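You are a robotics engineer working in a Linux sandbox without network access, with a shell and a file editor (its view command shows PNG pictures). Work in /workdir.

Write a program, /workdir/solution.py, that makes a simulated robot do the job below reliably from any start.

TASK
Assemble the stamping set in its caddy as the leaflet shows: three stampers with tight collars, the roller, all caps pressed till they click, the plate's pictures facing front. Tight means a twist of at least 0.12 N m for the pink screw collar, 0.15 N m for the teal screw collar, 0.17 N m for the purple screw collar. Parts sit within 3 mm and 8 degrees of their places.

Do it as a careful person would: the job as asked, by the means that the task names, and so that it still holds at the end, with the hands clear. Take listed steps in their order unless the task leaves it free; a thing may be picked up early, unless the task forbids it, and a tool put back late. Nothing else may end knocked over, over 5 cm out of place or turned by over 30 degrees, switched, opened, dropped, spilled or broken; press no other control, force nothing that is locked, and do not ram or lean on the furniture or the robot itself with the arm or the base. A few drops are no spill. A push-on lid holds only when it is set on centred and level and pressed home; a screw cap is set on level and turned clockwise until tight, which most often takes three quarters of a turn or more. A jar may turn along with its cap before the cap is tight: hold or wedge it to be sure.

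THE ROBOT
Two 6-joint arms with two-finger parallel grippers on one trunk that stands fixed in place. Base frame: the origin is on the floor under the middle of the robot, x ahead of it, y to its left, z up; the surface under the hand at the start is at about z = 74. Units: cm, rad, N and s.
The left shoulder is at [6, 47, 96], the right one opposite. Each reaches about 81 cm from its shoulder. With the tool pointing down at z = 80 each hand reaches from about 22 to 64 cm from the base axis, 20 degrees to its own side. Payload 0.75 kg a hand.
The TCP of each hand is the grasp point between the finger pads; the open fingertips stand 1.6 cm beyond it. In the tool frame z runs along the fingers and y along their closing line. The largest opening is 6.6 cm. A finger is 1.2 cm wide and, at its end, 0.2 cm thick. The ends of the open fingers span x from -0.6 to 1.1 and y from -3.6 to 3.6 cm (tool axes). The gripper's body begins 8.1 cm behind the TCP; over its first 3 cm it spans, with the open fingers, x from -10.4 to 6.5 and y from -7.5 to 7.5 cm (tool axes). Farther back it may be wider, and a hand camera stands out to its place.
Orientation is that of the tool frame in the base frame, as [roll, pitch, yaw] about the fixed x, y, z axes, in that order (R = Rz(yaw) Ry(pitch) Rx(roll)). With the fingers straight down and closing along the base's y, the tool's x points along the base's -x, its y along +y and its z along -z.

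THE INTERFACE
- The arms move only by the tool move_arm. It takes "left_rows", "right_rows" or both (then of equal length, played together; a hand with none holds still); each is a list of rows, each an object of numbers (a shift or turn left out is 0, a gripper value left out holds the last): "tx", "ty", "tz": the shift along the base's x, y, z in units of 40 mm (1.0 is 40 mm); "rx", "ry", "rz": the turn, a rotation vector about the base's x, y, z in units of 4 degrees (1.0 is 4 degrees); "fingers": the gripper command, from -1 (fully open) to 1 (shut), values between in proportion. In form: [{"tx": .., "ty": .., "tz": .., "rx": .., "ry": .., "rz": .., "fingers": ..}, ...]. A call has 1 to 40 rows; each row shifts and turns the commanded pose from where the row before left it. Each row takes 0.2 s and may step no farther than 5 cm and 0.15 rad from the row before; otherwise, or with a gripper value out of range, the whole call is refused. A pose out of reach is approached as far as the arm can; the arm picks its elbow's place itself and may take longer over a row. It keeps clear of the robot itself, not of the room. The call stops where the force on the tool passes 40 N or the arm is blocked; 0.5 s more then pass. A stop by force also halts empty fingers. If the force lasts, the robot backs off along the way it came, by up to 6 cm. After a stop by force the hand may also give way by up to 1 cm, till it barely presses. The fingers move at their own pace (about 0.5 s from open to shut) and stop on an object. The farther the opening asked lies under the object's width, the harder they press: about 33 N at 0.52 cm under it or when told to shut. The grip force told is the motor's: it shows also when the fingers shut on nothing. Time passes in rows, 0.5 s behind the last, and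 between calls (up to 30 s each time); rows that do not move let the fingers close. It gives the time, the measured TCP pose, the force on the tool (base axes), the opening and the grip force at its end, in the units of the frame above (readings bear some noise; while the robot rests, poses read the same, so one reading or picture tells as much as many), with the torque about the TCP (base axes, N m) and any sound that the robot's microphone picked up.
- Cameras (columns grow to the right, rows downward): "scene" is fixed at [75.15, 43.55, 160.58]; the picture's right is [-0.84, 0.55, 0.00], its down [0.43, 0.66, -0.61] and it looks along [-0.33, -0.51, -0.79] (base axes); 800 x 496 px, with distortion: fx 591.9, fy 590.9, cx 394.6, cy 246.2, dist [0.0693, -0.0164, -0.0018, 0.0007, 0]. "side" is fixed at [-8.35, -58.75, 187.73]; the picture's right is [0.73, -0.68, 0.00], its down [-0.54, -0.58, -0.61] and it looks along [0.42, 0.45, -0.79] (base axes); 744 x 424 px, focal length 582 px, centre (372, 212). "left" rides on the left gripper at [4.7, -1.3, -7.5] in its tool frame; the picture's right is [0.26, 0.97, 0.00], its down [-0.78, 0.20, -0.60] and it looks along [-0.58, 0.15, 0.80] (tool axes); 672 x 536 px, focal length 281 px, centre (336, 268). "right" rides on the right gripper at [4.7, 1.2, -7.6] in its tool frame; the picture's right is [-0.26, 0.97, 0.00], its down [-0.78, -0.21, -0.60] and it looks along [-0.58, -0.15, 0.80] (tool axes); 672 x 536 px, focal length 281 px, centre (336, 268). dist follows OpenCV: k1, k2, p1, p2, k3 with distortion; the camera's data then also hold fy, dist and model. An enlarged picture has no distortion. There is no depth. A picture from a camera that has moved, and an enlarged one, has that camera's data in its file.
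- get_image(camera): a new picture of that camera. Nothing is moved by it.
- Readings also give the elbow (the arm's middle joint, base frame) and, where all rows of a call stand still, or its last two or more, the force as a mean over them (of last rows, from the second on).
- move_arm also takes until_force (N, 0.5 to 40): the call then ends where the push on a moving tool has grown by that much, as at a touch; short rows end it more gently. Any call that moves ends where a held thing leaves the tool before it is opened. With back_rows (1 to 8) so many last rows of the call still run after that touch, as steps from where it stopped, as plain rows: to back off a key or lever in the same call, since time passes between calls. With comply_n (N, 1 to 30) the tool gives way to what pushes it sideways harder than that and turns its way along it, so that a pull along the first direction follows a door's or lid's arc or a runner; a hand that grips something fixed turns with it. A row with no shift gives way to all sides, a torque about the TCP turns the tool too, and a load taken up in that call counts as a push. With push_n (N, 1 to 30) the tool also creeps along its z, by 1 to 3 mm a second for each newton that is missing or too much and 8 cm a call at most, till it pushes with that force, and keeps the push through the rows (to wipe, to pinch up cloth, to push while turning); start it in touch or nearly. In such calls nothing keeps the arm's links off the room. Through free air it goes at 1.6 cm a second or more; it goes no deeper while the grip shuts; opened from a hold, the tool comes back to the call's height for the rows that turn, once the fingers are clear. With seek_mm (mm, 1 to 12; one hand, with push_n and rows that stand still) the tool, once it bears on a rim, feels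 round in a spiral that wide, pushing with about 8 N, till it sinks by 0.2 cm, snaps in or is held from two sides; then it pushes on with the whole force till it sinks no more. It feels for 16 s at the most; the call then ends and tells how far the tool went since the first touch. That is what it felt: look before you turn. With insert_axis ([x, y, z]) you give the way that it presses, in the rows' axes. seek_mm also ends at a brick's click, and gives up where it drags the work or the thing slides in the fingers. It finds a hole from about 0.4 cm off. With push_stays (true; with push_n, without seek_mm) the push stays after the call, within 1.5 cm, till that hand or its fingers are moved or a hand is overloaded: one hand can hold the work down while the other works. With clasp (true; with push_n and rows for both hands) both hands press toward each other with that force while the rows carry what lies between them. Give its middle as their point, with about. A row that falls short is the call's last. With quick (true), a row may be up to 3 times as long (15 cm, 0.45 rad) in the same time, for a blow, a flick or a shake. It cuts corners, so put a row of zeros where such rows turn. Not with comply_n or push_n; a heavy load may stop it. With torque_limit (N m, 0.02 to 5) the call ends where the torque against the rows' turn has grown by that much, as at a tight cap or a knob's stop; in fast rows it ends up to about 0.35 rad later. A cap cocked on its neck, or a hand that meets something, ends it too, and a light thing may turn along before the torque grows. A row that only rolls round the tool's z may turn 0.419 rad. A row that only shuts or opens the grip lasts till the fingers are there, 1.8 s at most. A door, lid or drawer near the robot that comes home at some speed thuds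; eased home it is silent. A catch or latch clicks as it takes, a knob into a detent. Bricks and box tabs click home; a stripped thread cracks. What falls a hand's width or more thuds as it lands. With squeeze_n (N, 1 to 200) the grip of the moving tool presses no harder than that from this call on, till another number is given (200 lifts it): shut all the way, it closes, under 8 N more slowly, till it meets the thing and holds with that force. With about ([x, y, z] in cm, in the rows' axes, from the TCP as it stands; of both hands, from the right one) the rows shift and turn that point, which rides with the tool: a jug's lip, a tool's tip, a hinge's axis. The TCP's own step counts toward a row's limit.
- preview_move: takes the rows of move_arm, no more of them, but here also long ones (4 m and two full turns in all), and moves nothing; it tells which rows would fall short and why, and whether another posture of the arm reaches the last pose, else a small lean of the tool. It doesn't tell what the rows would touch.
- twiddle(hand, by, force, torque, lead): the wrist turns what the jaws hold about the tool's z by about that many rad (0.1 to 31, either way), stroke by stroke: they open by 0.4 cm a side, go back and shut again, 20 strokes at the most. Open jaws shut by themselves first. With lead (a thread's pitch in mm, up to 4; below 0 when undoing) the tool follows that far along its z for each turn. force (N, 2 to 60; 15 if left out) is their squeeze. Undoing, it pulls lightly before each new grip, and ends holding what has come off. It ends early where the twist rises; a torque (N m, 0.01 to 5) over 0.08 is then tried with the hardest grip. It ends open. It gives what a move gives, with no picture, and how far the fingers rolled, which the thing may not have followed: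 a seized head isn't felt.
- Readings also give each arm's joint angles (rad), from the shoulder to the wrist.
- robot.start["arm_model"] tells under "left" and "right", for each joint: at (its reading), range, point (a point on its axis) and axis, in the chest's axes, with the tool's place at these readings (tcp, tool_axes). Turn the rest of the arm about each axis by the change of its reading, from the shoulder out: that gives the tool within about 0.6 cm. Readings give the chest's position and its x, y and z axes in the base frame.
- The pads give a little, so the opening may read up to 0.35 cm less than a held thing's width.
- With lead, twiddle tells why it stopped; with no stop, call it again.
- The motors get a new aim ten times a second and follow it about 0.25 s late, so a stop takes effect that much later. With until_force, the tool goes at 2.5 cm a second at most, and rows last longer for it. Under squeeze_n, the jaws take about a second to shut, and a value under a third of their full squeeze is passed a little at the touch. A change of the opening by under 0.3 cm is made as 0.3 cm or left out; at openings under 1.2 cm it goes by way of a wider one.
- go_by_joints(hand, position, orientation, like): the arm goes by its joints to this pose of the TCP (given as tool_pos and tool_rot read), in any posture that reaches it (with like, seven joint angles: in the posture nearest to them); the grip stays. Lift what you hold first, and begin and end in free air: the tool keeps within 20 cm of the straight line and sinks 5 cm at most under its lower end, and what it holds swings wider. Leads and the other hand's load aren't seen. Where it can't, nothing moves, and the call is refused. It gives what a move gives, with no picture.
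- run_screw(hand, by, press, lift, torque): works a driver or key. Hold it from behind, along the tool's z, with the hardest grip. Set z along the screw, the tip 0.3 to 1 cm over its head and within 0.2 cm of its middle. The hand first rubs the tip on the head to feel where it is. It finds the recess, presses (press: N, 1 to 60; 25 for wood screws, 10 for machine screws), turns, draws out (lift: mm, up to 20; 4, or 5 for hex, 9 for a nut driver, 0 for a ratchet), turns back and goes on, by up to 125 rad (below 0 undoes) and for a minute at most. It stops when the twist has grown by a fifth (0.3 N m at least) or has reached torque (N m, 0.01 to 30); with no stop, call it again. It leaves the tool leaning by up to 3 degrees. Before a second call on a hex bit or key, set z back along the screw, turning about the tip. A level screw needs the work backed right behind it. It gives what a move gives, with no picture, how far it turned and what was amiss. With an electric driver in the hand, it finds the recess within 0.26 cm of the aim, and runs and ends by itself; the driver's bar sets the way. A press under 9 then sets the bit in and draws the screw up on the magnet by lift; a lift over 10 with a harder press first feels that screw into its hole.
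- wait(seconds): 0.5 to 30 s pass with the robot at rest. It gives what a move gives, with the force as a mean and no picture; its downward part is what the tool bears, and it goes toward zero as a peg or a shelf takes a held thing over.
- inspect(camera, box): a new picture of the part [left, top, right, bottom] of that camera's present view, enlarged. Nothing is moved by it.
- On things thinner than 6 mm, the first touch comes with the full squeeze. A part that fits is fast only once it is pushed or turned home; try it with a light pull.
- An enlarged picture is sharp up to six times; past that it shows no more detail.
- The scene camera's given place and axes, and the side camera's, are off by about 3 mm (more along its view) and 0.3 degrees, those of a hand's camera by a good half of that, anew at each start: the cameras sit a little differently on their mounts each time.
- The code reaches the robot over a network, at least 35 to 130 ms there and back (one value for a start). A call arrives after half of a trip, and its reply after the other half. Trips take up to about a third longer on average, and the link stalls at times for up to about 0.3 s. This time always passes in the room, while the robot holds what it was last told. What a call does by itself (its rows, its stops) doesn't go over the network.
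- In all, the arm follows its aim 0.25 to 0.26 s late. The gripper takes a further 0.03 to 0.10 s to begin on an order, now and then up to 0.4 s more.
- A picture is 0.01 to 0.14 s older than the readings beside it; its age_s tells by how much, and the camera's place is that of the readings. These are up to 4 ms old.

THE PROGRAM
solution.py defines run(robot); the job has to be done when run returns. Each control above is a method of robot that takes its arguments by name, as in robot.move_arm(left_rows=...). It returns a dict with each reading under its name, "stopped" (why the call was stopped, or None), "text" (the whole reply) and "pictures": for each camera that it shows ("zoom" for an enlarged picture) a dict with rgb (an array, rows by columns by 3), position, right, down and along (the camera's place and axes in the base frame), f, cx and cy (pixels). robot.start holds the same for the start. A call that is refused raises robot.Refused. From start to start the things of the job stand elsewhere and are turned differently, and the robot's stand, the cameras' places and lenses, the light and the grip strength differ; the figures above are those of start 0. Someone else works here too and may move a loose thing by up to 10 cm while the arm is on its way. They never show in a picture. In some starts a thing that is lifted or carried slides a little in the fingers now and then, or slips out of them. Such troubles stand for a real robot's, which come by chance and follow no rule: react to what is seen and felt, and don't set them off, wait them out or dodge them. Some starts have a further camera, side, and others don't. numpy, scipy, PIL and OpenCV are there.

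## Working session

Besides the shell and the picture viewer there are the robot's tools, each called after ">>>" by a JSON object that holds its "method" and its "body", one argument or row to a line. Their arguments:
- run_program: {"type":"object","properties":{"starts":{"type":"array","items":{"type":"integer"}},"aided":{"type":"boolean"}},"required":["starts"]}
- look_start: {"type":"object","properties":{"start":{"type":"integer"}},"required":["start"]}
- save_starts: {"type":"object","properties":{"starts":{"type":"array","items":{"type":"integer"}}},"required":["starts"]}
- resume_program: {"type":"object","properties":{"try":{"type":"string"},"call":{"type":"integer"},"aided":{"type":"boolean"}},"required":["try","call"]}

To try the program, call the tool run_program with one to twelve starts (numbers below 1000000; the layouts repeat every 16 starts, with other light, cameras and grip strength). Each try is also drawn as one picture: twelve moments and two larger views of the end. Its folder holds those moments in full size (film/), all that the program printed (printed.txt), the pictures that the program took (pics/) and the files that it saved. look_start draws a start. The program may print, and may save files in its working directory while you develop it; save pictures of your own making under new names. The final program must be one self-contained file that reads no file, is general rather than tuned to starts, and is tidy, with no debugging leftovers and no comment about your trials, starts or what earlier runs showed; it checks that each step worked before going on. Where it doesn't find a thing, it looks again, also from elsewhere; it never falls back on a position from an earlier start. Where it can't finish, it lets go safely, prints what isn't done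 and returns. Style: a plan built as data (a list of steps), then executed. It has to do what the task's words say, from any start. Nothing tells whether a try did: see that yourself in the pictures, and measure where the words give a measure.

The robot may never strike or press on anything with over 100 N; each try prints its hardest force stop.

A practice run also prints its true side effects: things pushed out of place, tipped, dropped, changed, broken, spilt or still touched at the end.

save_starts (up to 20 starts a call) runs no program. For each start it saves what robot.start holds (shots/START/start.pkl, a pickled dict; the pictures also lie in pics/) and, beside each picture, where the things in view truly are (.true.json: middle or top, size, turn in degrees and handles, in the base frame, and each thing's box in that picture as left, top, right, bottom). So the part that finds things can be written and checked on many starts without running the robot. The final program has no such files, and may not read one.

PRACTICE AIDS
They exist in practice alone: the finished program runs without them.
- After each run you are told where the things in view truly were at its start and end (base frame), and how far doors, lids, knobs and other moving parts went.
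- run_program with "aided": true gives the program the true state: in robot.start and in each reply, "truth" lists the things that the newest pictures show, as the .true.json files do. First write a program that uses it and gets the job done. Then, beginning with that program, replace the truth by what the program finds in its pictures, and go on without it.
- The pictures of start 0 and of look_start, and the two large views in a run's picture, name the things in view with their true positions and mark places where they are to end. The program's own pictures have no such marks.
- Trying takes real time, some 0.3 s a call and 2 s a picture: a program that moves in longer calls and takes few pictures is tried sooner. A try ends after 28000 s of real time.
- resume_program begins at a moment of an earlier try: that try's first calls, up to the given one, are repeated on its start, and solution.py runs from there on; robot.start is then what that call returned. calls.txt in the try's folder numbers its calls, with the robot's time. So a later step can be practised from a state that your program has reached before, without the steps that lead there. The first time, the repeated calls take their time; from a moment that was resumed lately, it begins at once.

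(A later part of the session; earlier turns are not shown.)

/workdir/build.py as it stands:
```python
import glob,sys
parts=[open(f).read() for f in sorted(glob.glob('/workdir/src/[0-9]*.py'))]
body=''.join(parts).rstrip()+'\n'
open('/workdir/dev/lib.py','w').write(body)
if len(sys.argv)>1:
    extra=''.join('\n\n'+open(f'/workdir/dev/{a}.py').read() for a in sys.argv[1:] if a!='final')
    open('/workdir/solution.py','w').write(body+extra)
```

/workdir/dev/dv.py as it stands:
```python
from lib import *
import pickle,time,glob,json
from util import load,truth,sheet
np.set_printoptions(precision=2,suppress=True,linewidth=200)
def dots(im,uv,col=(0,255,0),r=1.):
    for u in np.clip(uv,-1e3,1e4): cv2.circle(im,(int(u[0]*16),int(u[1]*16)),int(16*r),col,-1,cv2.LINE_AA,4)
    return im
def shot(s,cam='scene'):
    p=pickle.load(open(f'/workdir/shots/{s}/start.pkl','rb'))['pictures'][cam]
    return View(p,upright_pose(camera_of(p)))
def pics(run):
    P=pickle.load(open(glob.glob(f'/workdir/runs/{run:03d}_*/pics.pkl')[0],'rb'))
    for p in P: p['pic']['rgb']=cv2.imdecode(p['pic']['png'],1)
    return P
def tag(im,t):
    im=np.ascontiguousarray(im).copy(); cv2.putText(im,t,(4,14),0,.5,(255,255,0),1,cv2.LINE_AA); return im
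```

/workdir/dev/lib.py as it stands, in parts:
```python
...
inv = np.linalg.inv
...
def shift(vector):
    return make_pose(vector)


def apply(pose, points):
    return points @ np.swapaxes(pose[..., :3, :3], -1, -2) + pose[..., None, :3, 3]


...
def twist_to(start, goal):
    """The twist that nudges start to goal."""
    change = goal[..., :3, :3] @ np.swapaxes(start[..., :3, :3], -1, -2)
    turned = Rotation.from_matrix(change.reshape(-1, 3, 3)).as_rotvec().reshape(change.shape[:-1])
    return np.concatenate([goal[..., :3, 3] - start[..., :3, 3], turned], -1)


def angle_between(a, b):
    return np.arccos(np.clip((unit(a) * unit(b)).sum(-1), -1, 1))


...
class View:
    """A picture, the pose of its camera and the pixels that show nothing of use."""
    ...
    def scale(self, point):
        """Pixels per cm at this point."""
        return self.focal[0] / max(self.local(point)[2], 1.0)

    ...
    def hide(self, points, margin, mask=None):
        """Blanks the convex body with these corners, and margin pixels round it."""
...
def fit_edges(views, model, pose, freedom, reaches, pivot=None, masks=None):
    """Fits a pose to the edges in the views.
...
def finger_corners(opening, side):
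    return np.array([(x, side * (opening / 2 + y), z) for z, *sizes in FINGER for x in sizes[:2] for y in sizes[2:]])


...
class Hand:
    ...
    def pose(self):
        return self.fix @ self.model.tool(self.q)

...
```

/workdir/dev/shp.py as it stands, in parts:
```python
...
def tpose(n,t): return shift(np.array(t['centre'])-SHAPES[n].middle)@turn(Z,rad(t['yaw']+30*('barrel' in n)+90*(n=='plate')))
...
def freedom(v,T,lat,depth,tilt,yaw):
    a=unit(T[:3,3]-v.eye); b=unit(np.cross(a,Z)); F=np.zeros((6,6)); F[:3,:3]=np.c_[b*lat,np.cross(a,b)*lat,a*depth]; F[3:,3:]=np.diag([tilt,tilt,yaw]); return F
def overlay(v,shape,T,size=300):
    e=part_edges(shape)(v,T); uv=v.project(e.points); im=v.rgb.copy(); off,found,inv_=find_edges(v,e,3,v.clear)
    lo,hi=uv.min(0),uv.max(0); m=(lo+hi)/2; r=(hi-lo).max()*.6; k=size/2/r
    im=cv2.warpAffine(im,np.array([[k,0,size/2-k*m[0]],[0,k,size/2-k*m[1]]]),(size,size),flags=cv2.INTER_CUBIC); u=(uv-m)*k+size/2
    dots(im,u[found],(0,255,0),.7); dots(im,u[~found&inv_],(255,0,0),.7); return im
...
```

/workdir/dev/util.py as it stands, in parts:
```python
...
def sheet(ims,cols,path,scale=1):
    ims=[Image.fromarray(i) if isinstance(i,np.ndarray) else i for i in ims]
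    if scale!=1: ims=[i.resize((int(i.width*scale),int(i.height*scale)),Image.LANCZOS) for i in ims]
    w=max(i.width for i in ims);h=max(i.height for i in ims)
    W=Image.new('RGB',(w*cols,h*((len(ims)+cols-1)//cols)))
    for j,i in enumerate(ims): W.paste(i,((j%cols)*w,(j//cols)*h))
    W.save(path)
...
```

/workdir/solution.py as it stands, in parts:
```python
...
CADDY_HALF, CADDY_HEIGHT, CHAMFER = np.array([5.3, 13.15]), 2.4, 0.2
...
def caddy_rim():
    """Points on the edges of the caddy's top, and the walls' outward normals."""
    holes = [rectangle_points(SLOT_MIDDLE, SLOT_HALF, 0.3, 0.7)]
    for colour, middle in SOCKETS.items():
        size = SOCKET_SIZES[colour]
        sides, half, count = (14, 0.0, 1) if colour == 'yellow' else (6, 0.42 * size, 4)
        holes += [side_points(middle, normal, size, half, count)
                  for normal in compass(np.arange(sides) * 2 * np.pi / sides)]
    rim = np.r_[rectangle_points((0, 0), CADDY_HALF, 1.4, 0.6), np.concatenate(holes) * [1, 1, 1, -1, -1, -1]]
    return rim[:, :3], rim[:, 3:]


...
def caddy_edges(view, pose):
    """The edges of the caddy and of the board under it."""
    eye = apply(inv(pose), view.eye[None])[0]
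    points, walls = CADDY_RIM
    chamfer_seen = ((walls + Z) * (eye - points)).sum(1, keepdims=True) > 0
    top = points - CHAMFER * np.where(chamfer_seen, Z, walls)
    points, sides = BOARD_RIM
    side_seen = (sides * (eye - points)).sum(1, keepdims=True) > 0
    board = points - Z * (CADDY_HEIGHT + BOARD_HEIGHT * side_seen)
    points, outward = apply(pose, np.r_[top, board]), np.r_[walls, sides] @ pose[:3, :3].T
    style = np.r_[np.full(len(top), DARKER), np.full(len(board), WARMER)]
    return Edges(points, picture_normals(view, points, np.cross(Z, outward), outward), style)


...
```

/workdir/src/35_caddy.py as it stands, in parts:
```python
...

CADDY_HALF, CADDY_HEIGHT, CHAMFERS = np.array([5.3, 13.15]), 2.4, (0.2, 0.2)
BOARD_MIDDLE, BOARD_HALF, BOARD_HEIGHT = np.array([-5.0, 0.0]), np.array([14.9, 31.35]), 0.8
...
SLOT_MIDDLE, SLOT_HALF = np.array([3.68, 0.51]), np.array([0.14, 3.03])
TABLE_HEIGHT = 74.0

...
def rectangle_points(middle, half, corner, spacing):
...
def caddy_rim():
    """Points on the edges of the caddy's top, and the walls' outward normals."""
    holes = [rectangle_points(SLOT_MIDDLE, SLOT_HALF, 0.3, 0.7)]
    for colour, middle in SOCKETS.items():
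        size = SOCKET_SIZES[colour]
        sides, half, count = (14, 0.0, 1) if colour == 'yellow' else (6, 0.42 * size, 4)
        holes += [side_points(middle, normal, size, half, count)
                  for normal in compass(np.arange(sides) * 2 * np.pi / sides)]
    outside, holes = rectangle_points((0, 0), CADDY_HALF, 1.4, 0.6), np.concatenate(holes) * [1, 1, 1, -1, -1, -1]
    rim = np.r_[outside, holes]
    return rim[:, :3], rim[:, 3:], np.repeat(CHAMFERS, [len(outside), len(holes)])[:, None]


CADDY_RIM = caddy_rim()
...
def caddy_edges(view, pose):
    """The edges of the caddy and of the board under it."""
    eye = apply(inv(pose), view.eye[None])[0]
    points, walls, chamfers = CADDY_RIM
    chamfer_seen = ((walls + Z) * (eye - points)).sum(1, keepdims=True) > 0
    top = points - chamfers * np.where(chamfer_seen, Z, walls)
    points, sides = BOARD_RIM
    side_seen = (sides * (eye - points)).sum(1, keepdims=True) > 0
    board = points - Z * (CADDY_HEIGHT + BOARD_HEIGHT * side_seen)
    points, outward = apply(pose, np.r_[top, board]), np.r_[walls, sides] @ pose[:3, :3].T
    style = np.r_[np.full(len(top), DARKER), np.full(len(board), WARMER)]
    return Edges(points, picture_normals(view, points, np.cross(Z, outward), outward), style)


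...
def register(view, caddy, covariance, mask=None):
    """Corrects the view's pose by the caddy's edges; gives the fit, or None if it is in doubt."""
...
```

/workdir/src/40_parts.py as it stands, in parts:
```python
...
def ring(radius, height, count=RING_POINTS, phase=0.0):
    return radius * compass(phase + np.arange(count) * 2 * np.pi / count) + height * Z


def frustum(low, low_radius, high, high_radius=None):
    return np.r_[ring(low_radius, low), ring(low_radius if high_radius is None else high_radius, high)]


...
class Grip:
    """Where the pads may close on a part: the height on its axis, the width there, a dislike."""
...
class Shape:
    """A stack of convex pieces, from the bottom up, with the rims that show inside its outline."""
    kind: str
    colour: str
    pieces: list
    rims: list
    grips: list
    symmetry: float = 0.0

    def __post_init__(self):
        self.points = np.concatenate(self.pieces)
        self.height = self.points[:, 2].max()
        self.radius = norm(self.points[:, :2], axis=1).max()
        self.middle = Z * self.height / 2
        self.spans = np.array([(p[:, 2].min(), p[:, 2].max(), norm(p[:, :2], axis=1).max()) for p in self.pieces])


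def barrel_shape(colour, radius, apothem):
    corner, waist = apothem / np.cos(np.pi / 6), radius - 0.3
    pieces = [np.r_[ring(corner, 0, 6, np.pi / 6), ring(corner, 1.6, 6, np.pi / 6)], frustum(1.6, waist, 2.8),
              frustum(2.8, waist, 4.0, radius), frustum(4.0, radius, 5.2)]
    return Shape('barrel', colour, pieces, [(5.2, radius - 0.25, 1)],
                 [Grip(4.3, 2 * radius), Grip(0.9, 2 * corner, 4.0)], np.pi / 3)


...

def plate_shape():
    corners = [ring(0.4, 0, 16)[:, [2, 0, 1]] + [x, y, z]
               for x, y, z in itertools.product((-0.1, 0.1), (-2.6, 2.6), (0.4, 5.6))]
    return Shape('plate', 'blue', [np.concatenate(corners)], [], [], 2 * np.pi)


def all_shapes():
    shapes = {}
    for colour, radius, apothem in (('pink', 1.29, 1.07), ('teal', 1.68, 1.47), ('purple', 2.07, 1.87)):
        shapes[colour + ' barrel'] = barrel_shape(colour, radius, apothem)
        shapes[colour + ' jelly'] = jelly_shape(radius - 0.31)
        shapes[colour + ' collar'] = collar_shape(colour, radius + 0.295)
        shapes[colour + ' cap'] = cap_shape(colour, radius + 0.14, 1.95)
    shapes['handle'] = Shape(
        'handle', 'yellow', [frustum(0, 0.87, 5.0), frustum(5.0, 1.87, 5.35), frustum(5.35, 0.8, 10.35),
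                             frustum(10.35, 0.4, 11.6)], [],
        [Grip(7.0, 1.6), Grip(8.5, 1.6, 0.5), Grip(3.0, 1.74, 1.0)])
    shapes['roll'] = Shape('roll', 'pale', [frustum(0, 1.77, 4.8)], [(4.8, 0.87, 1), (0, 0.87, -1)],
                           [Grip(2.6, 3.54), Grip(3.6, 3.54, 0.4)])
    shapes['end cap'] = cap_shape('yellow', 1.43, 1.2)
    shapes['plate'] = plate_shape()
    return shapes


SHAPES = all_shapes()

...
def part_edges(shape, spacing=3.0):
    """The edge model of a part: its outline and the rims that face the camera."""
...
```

```bash
cd /workdir; python - <<'E'
p='/workdir/src/35_caddy.py'; t=open(p).read()
a=t.index('CADDY_HALF, CADDY_HEIGHT'); b=t.index('TABLE_HEIGHT = 74.0')
t=t[:a]+"""CADDY_HALF, CADDY_HEIGHT, CHAMFER = np.array([5.31, 13.21]), 2.4, 0.23
BOARD_MIDDLE, BOARD_HALF, BOARD_HEIGHT = np.array([-5.0, 0.0]), np.array([14.9, 31.4]), 0.8
SOCKETS = {'pink': (-1.9, 10.3), 'teal': (-1.9, 3.9), 'purple': (-1.9, -3.3), 'yellow': (-1.9, -10.3)}
SOCKET_SIZES = {'pink': 1.11, 'teal': 1.51, 'purple': 1.91, 'yellow': 0.885}
SLOT_MIDDLE, SLOT_HALF = np.array([3.7, 0.5]), np.array([0.15, 3.05])
"""+t[b:]
t=t.replace("""    outside, holes = rectangle_points((0, 0), CADDY_HALF, 1.4, 0.6), np.concatenate(holes) * [1, 1, 1, -1, -1, -1]
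    rim = np.r_[outside, holes]
    return rim[:, :3], rim[:, 3:], np.repeat(CHAMFERS, [len(outside), len(holes)])[:, None]
""","""    rim = np.r_[rectangle_points((0, 0), CADDY_HALF, 1.4, 0.6), np.concatenate(holes) * [1, 1, 1, -1, -1, -1]]
    return rim[:, :3], rim[:, 3:]
""").replace("points, walls, chamfers = CADDY_RIM","points, walls = CADDY_RIM").replace("points - chamfers * np.where","points - CHAMFER * np.where")
t=t.replace("CADDY_HEIGHT + BOARD_HEIGHT * side_seen","CADDY_HEIGHT + BOARD_HEIGHT / 2 * side_seen")
open(p,'w').write(t)
p='/workdir/src/40_parts.py'; t=open(p).read()
a=t.index('def barrel_shape'); b=t.index('def plate_shape')
t=t[:a]+'''def barrel_shape(colour, radius):
    corner, waist = (radius - 0.2) / np.cos(np.pi / 6), radius - 0.31
    pieces = [np.r_[ring(corner, 0.07, 6, np.pi / 6), ring(corner, 1.57, 6, np.pi / 6)], frustum(1.57, waist, 2.8),
              frustum(2.8, waist, 3.92, radius), frustum(3.92, radius, 5.1)]
    return Shape('barrel', colour, 5.2, pieces, [(5.1, radius - 0.195, 1)],
                 [Grip(4.3, 2 * radius), Grip(0.9, 2 * corner, 4.0)], np.pi / 3)


def jelly_shape(radius):
    body = radius - 0.2
    pieces = [frustum(0.08, radius, 0.79), frustum(0.79, body, 2.08), frustum(2.08, body, 2.33, 0.67 * body),
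              frustum(2.33, 0.67 * body, 2.5, 0.1 * body)]
    return Shape('jelly', 'pale', 2.5, pieces, [(0.79, radius, 1), (0.79, body, 1)],
                 [Grip(1.85, 2 * body), Grip(2.15, 2 * body, 0.6)])


def collar_shape(colour, radius):
    pieces = [frustum(0.01, radius, 1.11), frustum(1.11, radius - 0.505, 1.57)]
    return Shape('collar', colour, 1.6, pieces, [(1.57, radius - 0.795, 1)],
                 [Grip(0.85, 2 * radius), Grip(1.0, 2 * radius, 0.3), Grip(1.15, 2 * radius, 0.8)])


def cap_shape(colour, radius, height):
    body = np.r_[frustum(0.02, radius, height - 0.12), ring(radius - 0.13, height)]
    return Shape('cap', colour, height, [body], [], [Grip(h, 2 * radius, 2 * (h - 0.9)) for h in (0.9, 1.1, 1.3)])


'''+t[b:]
a=t.index('def all_shapes'); b=t.index('SHAPES = all_shapes()')
t=t[:a]+'''def all_shapes():
    shapes = {}
    for colour, radius in (('pink', 1.3), ('teal', 1.7), ('purple', 2.1)):
        shapes[colour + ' barrel'] = barrel_shape(colour, radius)
        shapes[colour + ' jelly'] = jelly_shape(radius - 0.295)
        shapes[colour + ' collar'] = collar_shape(colour, radius + 0.32)
        shapes[colour + ' cap'] = cap_shape(colour, radius + 0.155, 1.97)
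    handle = [frustum(0.05, 0.895, 5.18), frustum(5.18, 1.9, 5.5), frustum(5.5, 0.795, 10.48),
              frustum(10.48, 0.39, 11.56)]
    shapes['handle'] = Shape('handle', 'yellow', 11.6, handle, [],
                             [Grip(7.0, 1.6), Grip(8.5, 1.6, 0.5), Grip(3.0, 1.8, 1.0)])
    shapes['roll'] = Shape('roll', 'pale', 4.8, [frustum(0.02, 1.8, 4.78)], [(4.78, 0.95, 1), (0.02, 0.95, -1)],
                           [Grip(2.6, 3.6), Grip(3.6, 3.6, 0.4)])
    shapes['end cap'] = cap_shape('yellow', 1.495, 1.2)
    shapes['plate'] = plate_shape()
    return shapes


'''+t[b:]
t=t.replace("Shape('plate', 'blue', [np","Shape('plate', 'blue', 6.0, [np").replace("    colour: str\n    pieces","    colour: str\n    height: float\n    pieces").replace("        self.height = self.points[:, 2].max()\n","")
open(p,'w').write(t)
E
python build.py; cd dev; cat > t3.py <<'E'
from shp import *
P=pics(12); ims=[]
for p in P:
    n=' '.join(p['tag'].split()[1:])
    if n not in SHAPES: continue
    v=View(p['pic'],p['pose']); sh=SHAPES[n]
    if p['tool'] is not None:
        for sg in(-1,1): v.hide(apply(p['tool'],finger_corners(p['opening'],sg)),4)
        r=register(v,p['caddy'],np.diag([.1,.1,.1,.004,.004,.004])**2)
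    else: r=register(v,p['caddy'],np.diag([.4,.4,.4,.006,.006,.006])**2)
    T=tpose(n,p['truth'][n]); sc=v.scale(T[:3,3])
    f=fit_edges([v],part_edges(sh),T,freedom(v,T,.3,.3,.03,.1),(.35*sc,.2*sc,4,3,2,2)); c=apply(f.pose,sh.middle[None])[0]
    print('%-22s'%p['tag'],r and '%.2f'%r.support,'%.2f'%f.support,c,c-p['truth'][n]['centre'],'tilt %.1f'%np.degrees(angle_between(f.pose[:3,2],Z)),p['truth'][n]['tilt'],'yaw %.1f'%np.degrees(twist_to(T,f.pose)[5]),'' if p['tool'] is None else (inv(v.pose)@f.pose@shift(sh.middle))[:3,3])
    ims.append(tag(overlay(v,sh,f.pose,240),p['tag']))
sheet(ims,8,'../tmp/a.png')
E
python t3.py
```

```text
pre purple barrel      0.98 0.91 [32.33 16.48 77.46] [ 0.03 -0.12  0.06] tilt 1.3 0 yaw 0.5 [ 0.45 -4.9  13.92]
at purple barrel       0.95 0.81 [32.36 16.46 77.47] [ 0.06 -0.14  0.07] tilt 0.8 0 yaw -0.3 [ 0.41 -2.84 10.17]
closed purple barrel   0.94 0.82 [32.3  16.48 77.47] [ 0.   -0.12  0.07] tilt 0.5 0 yaw 0.2 [ 0.39 -2.81 10.12]
lifted purple barrel   0.95 0.63 [31.64 17.09 81.38] [ 0.04 -0.11  0.08] tilt 1.1 2 yaw 0.6 [ 0.39 -2.8  10.13]
hover purple barrel    0.73 0.75 [45.47 -5.71 83.09] [-0.03  0.09  0.09] tilt 1.4 2 yaw 0.3 [ 0.33 -2.82 10.14]
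low purple barrel      0.74 0.52 [46.63 -5.19 80.15] [0.03 0.11 0.05] tilt 0.9 0 yaw -0.6 [ 0.39 -2.81 10.17]
down purple barrel     0.70 0.41 [46.66 -5.39 78.39] [-0.14  0.11  0.09] tilt 1.0 2 yaw 0.1 [ 0.43 -2.85  9.94]
pushed purple barrel   0.67 0.40 [46.69 -5.4  78.31] [-0.11 -0.    0.11] tilt 0.9 1 yaw 0.9 [ 0.39 -2.8  10.07]
after purple barrel    0.87 0.53 [46.81 -5.54 78.15] [ 0.01 -0.04 -0.05] tilt 0.5 0 yaw 1.6 [-0.17 -3.93 13.93]
after purple barrel    0.64 0.26 [46.58 -5.28 78.1 ] [-0.22  0.22 -0.1 ] tilt 1.0 0 yaw -0.6 
pre purple jelly       None 0.97 [45.68 21.95 76.14] [-0.02 -0.15  0.14] tilt 0.3 0 yaw 0.4 [ 0.05 -6.07 13.93]
at purple jelly        None 0.96 [45.67 21.96 76.15] [-0.03 -0.14  0.15] tilt 0.2 0 yaw -0.6 [ 0.2  -2.02  9.51]
closed purple jelly    None 0.96 [45.76 21.95 76.07] [-0.04 -0.05  0.07] tilt 0.5 0 yaw -0.4 [ 0.29 -2.12  9.51]
lifted purple jelly    None 0.98 [45.63 22.01 80.06] [ 0.03 -0.09  0.06] tilt 0.4 1 yaw -1.3 [ 0.3  -2.12  9.55]
hover purple jelly     0.79 0.91 [46.25 -5.44 84.8 ] [-0.15  0.06  0.1 ] tilt 1.8 2 yaw -0.7 [ 0.29 -2.13  9.49]
low purple jelly       0.75 0.94 [46.47 -5.22 82.5 ] [-0.13  0.08  0.1 ] tilt 1.0 0 yaw -0.5 [ 0.32 -2.12  9.47]
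down purple jelly      0.77 0.63 [47.   -5.6  81.36] [ 0.2  -0.2  -0.24] tilt 2.7 14 yaw -0.1 [ 0.38 -2.29  9.9 ]
after purple jelly     0.83 0.49 [46.89 -5.6  81.37] [ 0.09 -0.1  -0.23] tilt 1.2 14 yaw -0.4 [-0.15 -3.24 13.35]
after purple jelly     0.63 0.39 [46.68 -5.52 81.5 ] [-0.12 -0.02 -0.1 ] tilt 2.5 14 yaw -0.1 
pre purple collar      0.77 0.91 [ 39.47 -21.1   75.7 ] [-0.03  0.1   0.1 ] tilt 0.5 0 yaw -1.4 [-0.14 -4.62 14.08]
at purple collar       0.51 0.90 [ 39.5  -21.12  75.75] [0.   0.08 0.15] tilt 0.4 0 yaw -0.5 [ 0.05 -1.49  9.14]
closed purple collar   0.61 0.84 [ 39.58 -21.09  75.77] [0.08 0.11 0.17] tilt 0.8 1 yaw -0.4 [-0.06 -1.41  9.1 ]
lifted purple collar   0.98 0.82 [ 38.74 -21.56  79.29] [-0.06  0.14  0.09] tilt 1.0 2 yaw 1.4 [-0.05 -1.42  9.13]
hover purple collar    0.73 0.69 [46.36 -5.35 84.78] [-0.04  0.15 -0.02] tilt 1.0 1 yaw 0.1 [-0.05 -1.43  9.17]
low purple collar      0.74 0.66 [46.39 -5.24 82.71] [-0.11  0.16  0.01] tilt 0.7 1 yaw 0.4 [-0.05 -1.44  9.18]
down purple collar     0.76 0.75 [46.86 -4.79 82.04] [-0.04  0.11  0.04] tilt 3.2 5 yaw 0.2 [-0.05 -1.43  9.19]
```

```bash
cd /workdir && ls . src dev runs && wc -l src/*.py dev/*.py && cat build.py
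```

```text
.:
build.py
dev
pics
runs
shots
solution.py
src
start0
tmp

dev:
an1.py
an2.py
an3.py
an4.py
an5.py
an6.py
base.py
cad.py
cal1.py
cal2.py
cal3.py
dv.py
lib.py
m1.py
m2.py
m3.py
prof.py
rig.py
shp.py
shp2.py
t1.py
t2.py
t3.py
util.py

runs:
002_start0
003_start0
004_start0
005_start0
006_start1
007_start10
007_start11
007_start15
007_start6
008_start1
009_start1
010_start1
011_start1
012_start1
013_start4

src:
10_geometry.py
20_arm.py
30_view.py
35_caddy.py
40_parts.py
50_hand.py
    88 src/10_geometry.py
   119 src/20_arm.py
   213 src/30_view.py
   123 src/35_caddy.py
   145 src/40_parts.py
   141 src/50_hand.py
    14 dev/an1.py
    10 dev/an2.py
    16 dev/an3.py
    17 dev/an4.py
    23 dev/an5.py
    14 dev/an6.py
    79 dev/base.py
    47 dev/cad.py
    78 dev/cal1.py
    27 dev/cal2.py
    35 dev/cal3.py
    16 dev/dv.py
   827 dev/lib.py
    31 dev/m1.py
    10 dev/m2.py
    15 dev/m3.py
    25 dev/prof.py
    89 dev/rig.py
    41 dev/shp.py
    41 dev/shp2.py
     7 dev/t1.py
    14 dev/t2.py
    15 dev/t3.py
    56 dev/util.py
  2376 total
import glob,sys
parts=[open(f).read() for f in sorted(glob.glob('/workdir/src/[0-9]*.py'))]
body=''.join(parts).rstrip()+'\n'
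open('/workdir/dev/lib.py','w').write(body)
if len(sys.argv)>1:
    extra=''.join('\n\n'+open(f'/workdir/dev/{a}.py').read() for a in sys.argv[1:] if a!='final')
    open('/workdir/solution.py','w').write(body+extra)
```

```bash
cd /workdir && cat src/10_geometry.py src/20_arm.py src/50_hand.py
```

```text
"""Assembles the stamping set in its caddy.

Lengths are in cm, angles in rad, forces in N. A pose is a 4 x 4 matrix.
"""
import itertools
from dataclasses import dataclass, field

import cv2
import numpy as np
from scipy.spatial.transform import Rotation

# ---------------------------------------------------------------- geometry

X, Y, Z = np.eye(3)
DOWN = np.diag([-1.0, 1.0, -1.0, 1.0])
rad = np.radians
norm = np.linalg.norm
inv = np.linalg.inv


def unit(vector):
    return vector / np.maximum(norm(vector, axis=-1, keepdims=True), 1e-12)


def make_pose(position, rotation=np.eye(3)):
    position, rotation = np.asarray(position, float), np.asarray(rotation, float)
    pose = np.zeros(np.broadcast_shapes(position.shape[:-1], rotation.shape[:-2]) + (4, 4))
    pose[..., :3, :3], pose[..., :3, 3], pose[..., 3, 3] = rotation, position, 1.0
    return pose


def rotation_of(vector):
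    vector = np.asarray(vector, float)
    return Rotation.from_rotvec(vector.reshape(-1, 3)).as_matrix().reshape(vector.shape + (3,))


def turn(axis, angle):
    """Pose that turns about an axis through the origin."""
    return make_pose(np.zeros(3), rotation_of(np.asarray(angle, float)[..., None] * axis))


def shift(vector):
    return make_pose(vector)


def apply(pose, points):
    return points @ np.swapaxes(pose[..., :3, :3], -1, -2) + pose[..., None, :3, 3]


def nudge(pose, twist):
    """The pose shifted by twist[:3] and turned about its own origin by twist[3:]."""
    twist = np.asarray(twist, float)
    return make_pose(pose[..., :3, 3] + twist[..., :3], rotation_of(twist[..., 3:]) @ pose[..., :3, :3])


def twist_to(start, goal):
    """The twist that nudges start to goal."""
    change = goal[..., :3, :3] @ np.swapaxes(start[..., :3, :3], -1, -2)
    turned = Rotation.from_matrix(change.reshape(-1, 3, 3)).as_rotvec().reshape(change.shape[:-1])
    return np.concatenate([goal[..., :3, 3] - start[..., :3, 3], turned], -1)


def angle_between(a, b):
    return np.arccos(np.clip((unit(a) * unit(b)).sum(-1), -1, 1))


def heading(vector):
    return np.arctan2(vector[..., 1], vector[..., 0])


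def compass(angle):
    """Level unit vectors with these headings."""
    return np.stack([np.cos(angle), np.sin(angle), np.zeros_like(angle)], -1)


def wrap(angle, period=2 * np.pi):
    return (angle + period / 2) % period - period / 2


def tool_frame(azimuth, tilt, roll=0.0):
    """Tool leaning by tilt from straight down, its fingers toward the azimuth."""
    return turn(Z, azimuth) @ turn(Y, -np.asarray(tilt)) @ DOWN @ turn(Z, roll)


class Trouble(Exception):
    """A step did not work out; the scene has to be looked at again."""


# ---------------------------------------------------------------- arm model

UPPER_ARM, FOREARM, HAND = np.hypot(30.0, 6.0), 30.0, 20.0
ELBOW_STRAIGHT = np.arctan2(6.0, 30.0)
WRIST_TO_TOOL = turn(Y, -np.pi / 2) @ DOWN
JOINT_LOW = np.array([-3.0, -1.75, ELBOW_STRAIGHT + 0.24, -2.0, 0.25, -2.9])
JOINT_HIGH = np.array([3.0, 1.18, 2.75, 2.0, 2.12, 2.9])
READ_JOINTS = [0, 1, 3, 4, 5, 6]
CALIBRATION_SPREAD = np.r_[0.02, 0.02, 0.02, 0.06, 0.03, 0.07, [0.004] * 6, [0.17] * 3, [0.003] * 3, 0.6, 0.6, 0.4]
UNMODELLED_SPREAD = np.r_[[0.07] * 3, [0.003] * 3]


def chain(q):
    """Elbow, wrist and tool pose, all from the shoulder, at these joint angles."""
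    yaw = turn(Z, q[..., 0])
    elbow = (yaw @ turn(Y, q[..., 1] + ELBOW_STRAIGHT - np.pi / 2))[..., :3, 0] * UPPER_ARM
    forearm = yaw @ turn(Y, q[..., 1] + q[..., 2] - np.pi / 2)
    wrist = elbow + forearm[..., :3, 0] * FOREARM
    tool = forearm @ turn(X, q[..., 3]) @ turn(Y, q[..., 4]) @ turn(X, q[..., 5]) @ WRIST_TO_TOOL
    tool[..., :3, 3] = wrist + tool[..., :3, 2] * HAND
    return elbow, wrist, tool


def joints_of(tool):
    """Joint angles for a tool pose from the shoulder; out of reach, the elbow is straight."""
    wrist = tool[..., :3, 3] - tool[..., :3, 2] * HAND
    stretch = ((wrist ** 2).sum(-1) - UPPER_ARM ** 2 - FOREARM ** 2) / (2 * UPPER_ARM * FOREARM)
    bend = np.arccos(np.clip(stretch, -1, 1))
    rise = (np.arctan2(wrist[..., 2], norm(wrist[..., :2], axis=-1))
            + np.arctan2(FOREARM * np.sin(bend), UPPER_ARM + FOREARM * np.cos(bend)))
    waist, shoulder, elbow = heading(wrist), np.pi / 2 - ELBOW_STRAIGHT - rise, bend + ELBOW_STRAIGHT
    forearm = turn(Z, waist) @ turn(Y, shoulder + elbow - np.pi / 2)
    rest = np.swapaxes(forearm, -1, -2) @ tool @ WRIST_TO_TOOL.T
    return np.stack([waist, shoulder, elbow, np.arctan2(rest[..., 1, 0], -rest[..., 2, 0]),
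                     np.arccos(np.clip(rest[..., 0, 0], -1, 1)),
                     np.arctan2(rest[..., 0, 1], rest[..., 0, 2])], -1)


def jacobian(q):
    step = 1e-5
    return twist_to(chain(q)[2], chain(q + step * np.eye(6))[2]).T / step


def gravity_torque(q):
    """Rough torque (N m) of the arm's own weight at each joint."""
    def energy(angles):
        elbow, wrist, tool = chain(angles)
        return 0.0981 * (0.85 * elbow[..., 2] + 1.45 * wrist[..., 2] + 8 * tool[..., 2, 2])
    step = 1e-4
    return (energy(q)[..., None] - energy(q[..., None, :] + step * np.eye(6))) / step


def within_limits(q):
    return ((q >= JOINT_LOW) & (q <= JOINT_HIGH)).all(-1)


class ArmModel:
    """Where a hand and its camera truly are, learnt from pictures of the caddy.

    The calibration holds the joints' zero errors, their give under the arm's weight,
    the camera's error on its mount and a shift of the whole arm.
    """

    def __init__(self, shoulder, mount):
        self.shoulder, self.mount = shoulder, mount
        self.calibration = np.zeros(len(CALIBRATION_SPREAD))
        self.covariance = np.diag(CALIBRATION_SPREAD ** 2)
        self.sightings = []

    def as_read(self, q):
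        return shift(self.shoulder) @ chain(q)[2]

    def joints_as_read(self, pose):
        return joints_of(shift(-self.shoulder) @ pose)

    def tool(self, q, calibration=None):
        c = self.calibration if calibration is None else calibration
        true_q = q + c[..., :6] + c[..., 6:12] * gravity_torque(q)
        return shift(self.shoulder + c[..., 18:]) @ chain(true_q)[2]

    def camera_on_tool(self, calibration=None):
        return nudge(self.mount, (self.calibration if calibration is None else calibration)[..., 12:18])

    def solve(self, pose):
        c = self.calibration
        true_q = joints_of(shift(-self.shoulder - c[18:]) @ pose)
        q = true_q - c[:6] - c[6:12] * gravity_torque(true_q - c[:6])
        q[..., 2] = np.where(true_q[..., 2] > ELBOW_STRAIGHT + 0.05, q[..., 2], 0.0)
        return q

    def camera(self, q):
        """Camera poses at joint angles q, and their slopes with the calibration."""
        step = 1e-5
        trials = self.calibration + step * np.eye(len(self.calibration) + 1, len(self.calibration), -1)
        poses = self.tool(q[..., None, :], trials) @ self.camera_on_tool(trials)
        slopes = twist_to(poses[..., :1, :, :], poses[..., 1:, :, :]) / step
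        return poses[..., 0, :, :], np.swapaxes(slopes, -1, -2)

    def predict(self, q):
        """Camera pose at q and its covariance."""
        pose, slopes = self.camera(q)
        return pose, slopes @ self.covariance @ slopes.T + np.diag(UNMODELLED_SPREAD ** 2)

    def learn(self, q, camera, information):
        """Takes in a measured camera pose and fits the calibration anew."""
        weight = information @ inv(np.eye(6) + np.diag(UNMODELLED_SPREAD ** 2) @ information)
        self.sightings.append((q, camera, weight))
        angles, cameras, weights = map(np.array, zip(*self.sightings))
        prior = np.diag(CALIBRATION_SPREAD ** -2.0)
        for step in range(3):
            poses, slopes = self.camera(angles)
            errors = twist_to(poses, cameras)
            misfit = np.einsum('ni,nij,nj->n', errors, weights, errors)
            trust = weights / (1 + (misfit / 30 if step else 0 * misfit))[:, None, None]
            self.covariance = inv(prior + np.einsum('nia,nij,njb->ab', slopes, trust, slopes, optimize=True))
            pull = np.einsum('nia,nij,nj->a', slopes, trust, errors) - prior @ self.calibration
            self.calibration = self.calibration + self.covariance @ pull


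# ---------------------------------------------------------------- a hand

FULL_OPENING = 6.6
PAD = np.array([0.45, 0.0, 0.9])
# Sections of a finger in the tool frame: z, x from and to, inner and outer face beyond half the opening.
FINGER = ((1.5, -0.15, 1.05, 0.0, 0.25), (-5.5, -2.2, 3.1, 0.5, 2.7), (-8.1, -2.2, 3.1, 0.5, 2.7))
JOINT_STIFFNESS = np.array([150.0, 330.0, 220.0, 40.0, 85.0, 12.0])
ROW_KEYS = ('tx', 'ty', 'tz', 'rx', 'ry', 'rz')


def finger_corners(opening, side):
    return np.array([(x, side * (opening / 2 + y), z) for z, *sizes in FINGER for x in sizes[:2] for y in sizes[2:]])


class Link:
    """The robot and its latest readings."""

    def __init__(self, robot):
        self.robot, self.reading = robot, robot.start

    def call(self, control, **arguments):
        try:
            reply = getattr(self.robot, control)(**arguments)
        except self.robot.Refused as refusal:
            raise Trouble(f'{control} was refused: {refusal}') from refusal
        if 'left_tool_pos' in reply:
            self.reading = reply
        return reply

    def picture(self, camera, box=None):
        if box is None:
            return self.call('get_image', camera=camera)['pictures'][camera]
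        return self.call('inspect', camera=camera, box=[int(round(v)) for v in box])['pictures']['zoom']


class Hand:
    """Moves one arm. Poses are true ones: the arm model stands between them and the readings."""

    def __init__(self, link, name):
        self.link, self.name = link, name
        start = link.reading
        shoulder = np.add(start['arm_model'][name]['point'][1], start['chest position'])
        picture = start['pictures'][name] if name in start['pictures'] else link.picture(name)
        self.model = ArmModel(shoulder, inv(self.read_pose) @ upright_pose(camera_of(picture)))
        self.aim = self.q
        self.lag = np.array([0.0, 0.005, 0.008, 0.0, 0.0, 0.0])
        self.fix = np.eye(4)
        self.load = None

    def reading(self, key):
        return np.array(self.link.reading[f'{self.name}_{key}'], float)

    @property
    def read_pose(self):
        return make_pose(self.reading('tool_pos'), Rotation.from_euler('xyz', self.reading('tool_rot')).as_matrix())

    @property
    def q(self):
        return self.model.joints_as_read(self.read_pose)

    @property
    def pose(self):
        return self.fix @ self.model.tool(self.q)

    @property
    def opening(self):
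        return float(self.reading('width'))

    def solve(self, pose):
        return self.model.solve(inv(self.fix) @ pose)

    def rows(self, path, speed, spin):
        """Aims that follow a path of joint angles in even steps."""
        corners = np.array([self.aim, *path])
        fine = np.concatenate([np.linspace(a, b, int(np.abs(b - a).max() / 0.01) + 2)[1:]
                               for a, b in zip(corners, corners[1:])])
        fine = np.r_[corners[:1], fine]
        steps = twist_to(chain(fine[:-1])[2], chain(fine[1:])[2])
        effort = np.max([norm(steps[:, :3], axis=1) / speed, norm(steps[:, 3:], axis=1) / spin,
                         np.abs(np.diff(fine, axis=0)).max(1) / 0.2], 0)
        run = np.r_[0, np.cumsum(effort + 1e-9)]
        places = np.linspace(0, run[-1], int(np.ceil(run[-1])) + 1)[1:]
        return list(np.array([np.interp(places, run, angles) for angles in fine.T]).T)

    def play(self, aims, opening=None, **options):
        """Sends one row for each aim, and gives the last reply."""
        for first in range(0, len(aims), 40):
            batch = np.array([self.aim, *aims[first:first + 40]])
            steps = twist_to(chain(batch[:-1])[2], chain(batch[1:])[2]) / np.r_[[4.0] * 3, [rad(4.0)] * 3]
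            rows = [dict(zip(ROW_KEYS, map(float, step))) for step in steps]
            if opening is not None:
                rows[0]['fingers'] = float(np.clip(1 - 2 * opening / FULL_OPENING, -1, 1))
            reply = self.link.call('move_arm', **{self.name + '_rows': rows}, **options)
            self.aim = batch[-1]
            if reply['stopped']:
                self.aim = self.q - self.lag
                break
        return reply

    def follow(self, path, speed=3.5, spin=0.13, **options):
        aims = self.rows(path, speed, spin)
        return self.play(aims + aims[-1:], **options)

    def line(self, start, goal):
        """Joint angles along the straight way between two poses, less the arm's lag."""
        twist = twist_to(start, goal)
        count = int(max(norm(twist[:3]) / 1.0, norm(twist[3:]) / 0.08)) + 1
        angles = self.solve(nudge(start, np.linspace(0, 1, count + 1)[1:, None] * twist))
        return list(np.clip(angles, JOINT_LOW - 0.06, JOINT_HIGH + 0.06) - self.lag)

    def glide(self, goal, speed=1.5, **options):
        return self.follow(self.line(self.pose, goal), speed, **options)

    def set_fingers(self, opening, **options):
        return self.play([self.aim] * 2, opening, **options)

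    def anchor(self):
        """Makes the robot's commanded pose the one that this program takes it to be."""
        pose = self.model.as_read(self.aim)
        self.link.call('go_by_joints', hand=self.name, position=pose[:3, 3].tolist(),
                       orientation=Rotation.from_matrix(pose[:3, :3]).as_euler('xyz').tolist(),
                       like=self.reading('joint angles').tolist())

    def land(self, goal, point=PAD, tolerance=0.06, tries=4):
        """Comes down on a pose till the point of the tool is there; gives what is left of the error.

        The joints stick, so each try backs off and comes from the same side.
        """
        for attempt in range(tries):
            target = self.solve(goal)
            above = self.solve(shift(2.5 * Z) @ goal) if within_limits(self.solve(shift(2.5 * Z) @ goal)) else target
            above = above - [0.008, 0.012 + 0.04 * (above is target), 0.0, 0.012, 0.0, 0.012]
            aims = self.rows([above - self.lag], 2.5, 0.1) + [above - self.lag]
            self.play(aims + list(np.linspace(above, target, 5)[[1, 2, 3, 4, 4]] - self.lag))
            error = (apply(self.pose, point[None]) - apply(goal, point[None]))[0]
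            self.lag = self.lag + (self.q - target) * (1.0 if attempt == 0 else 0.7)
            if norm(error[:2]) < tolerance and abs(error[2]) < 2 * tolerance:
                break
        return error
```

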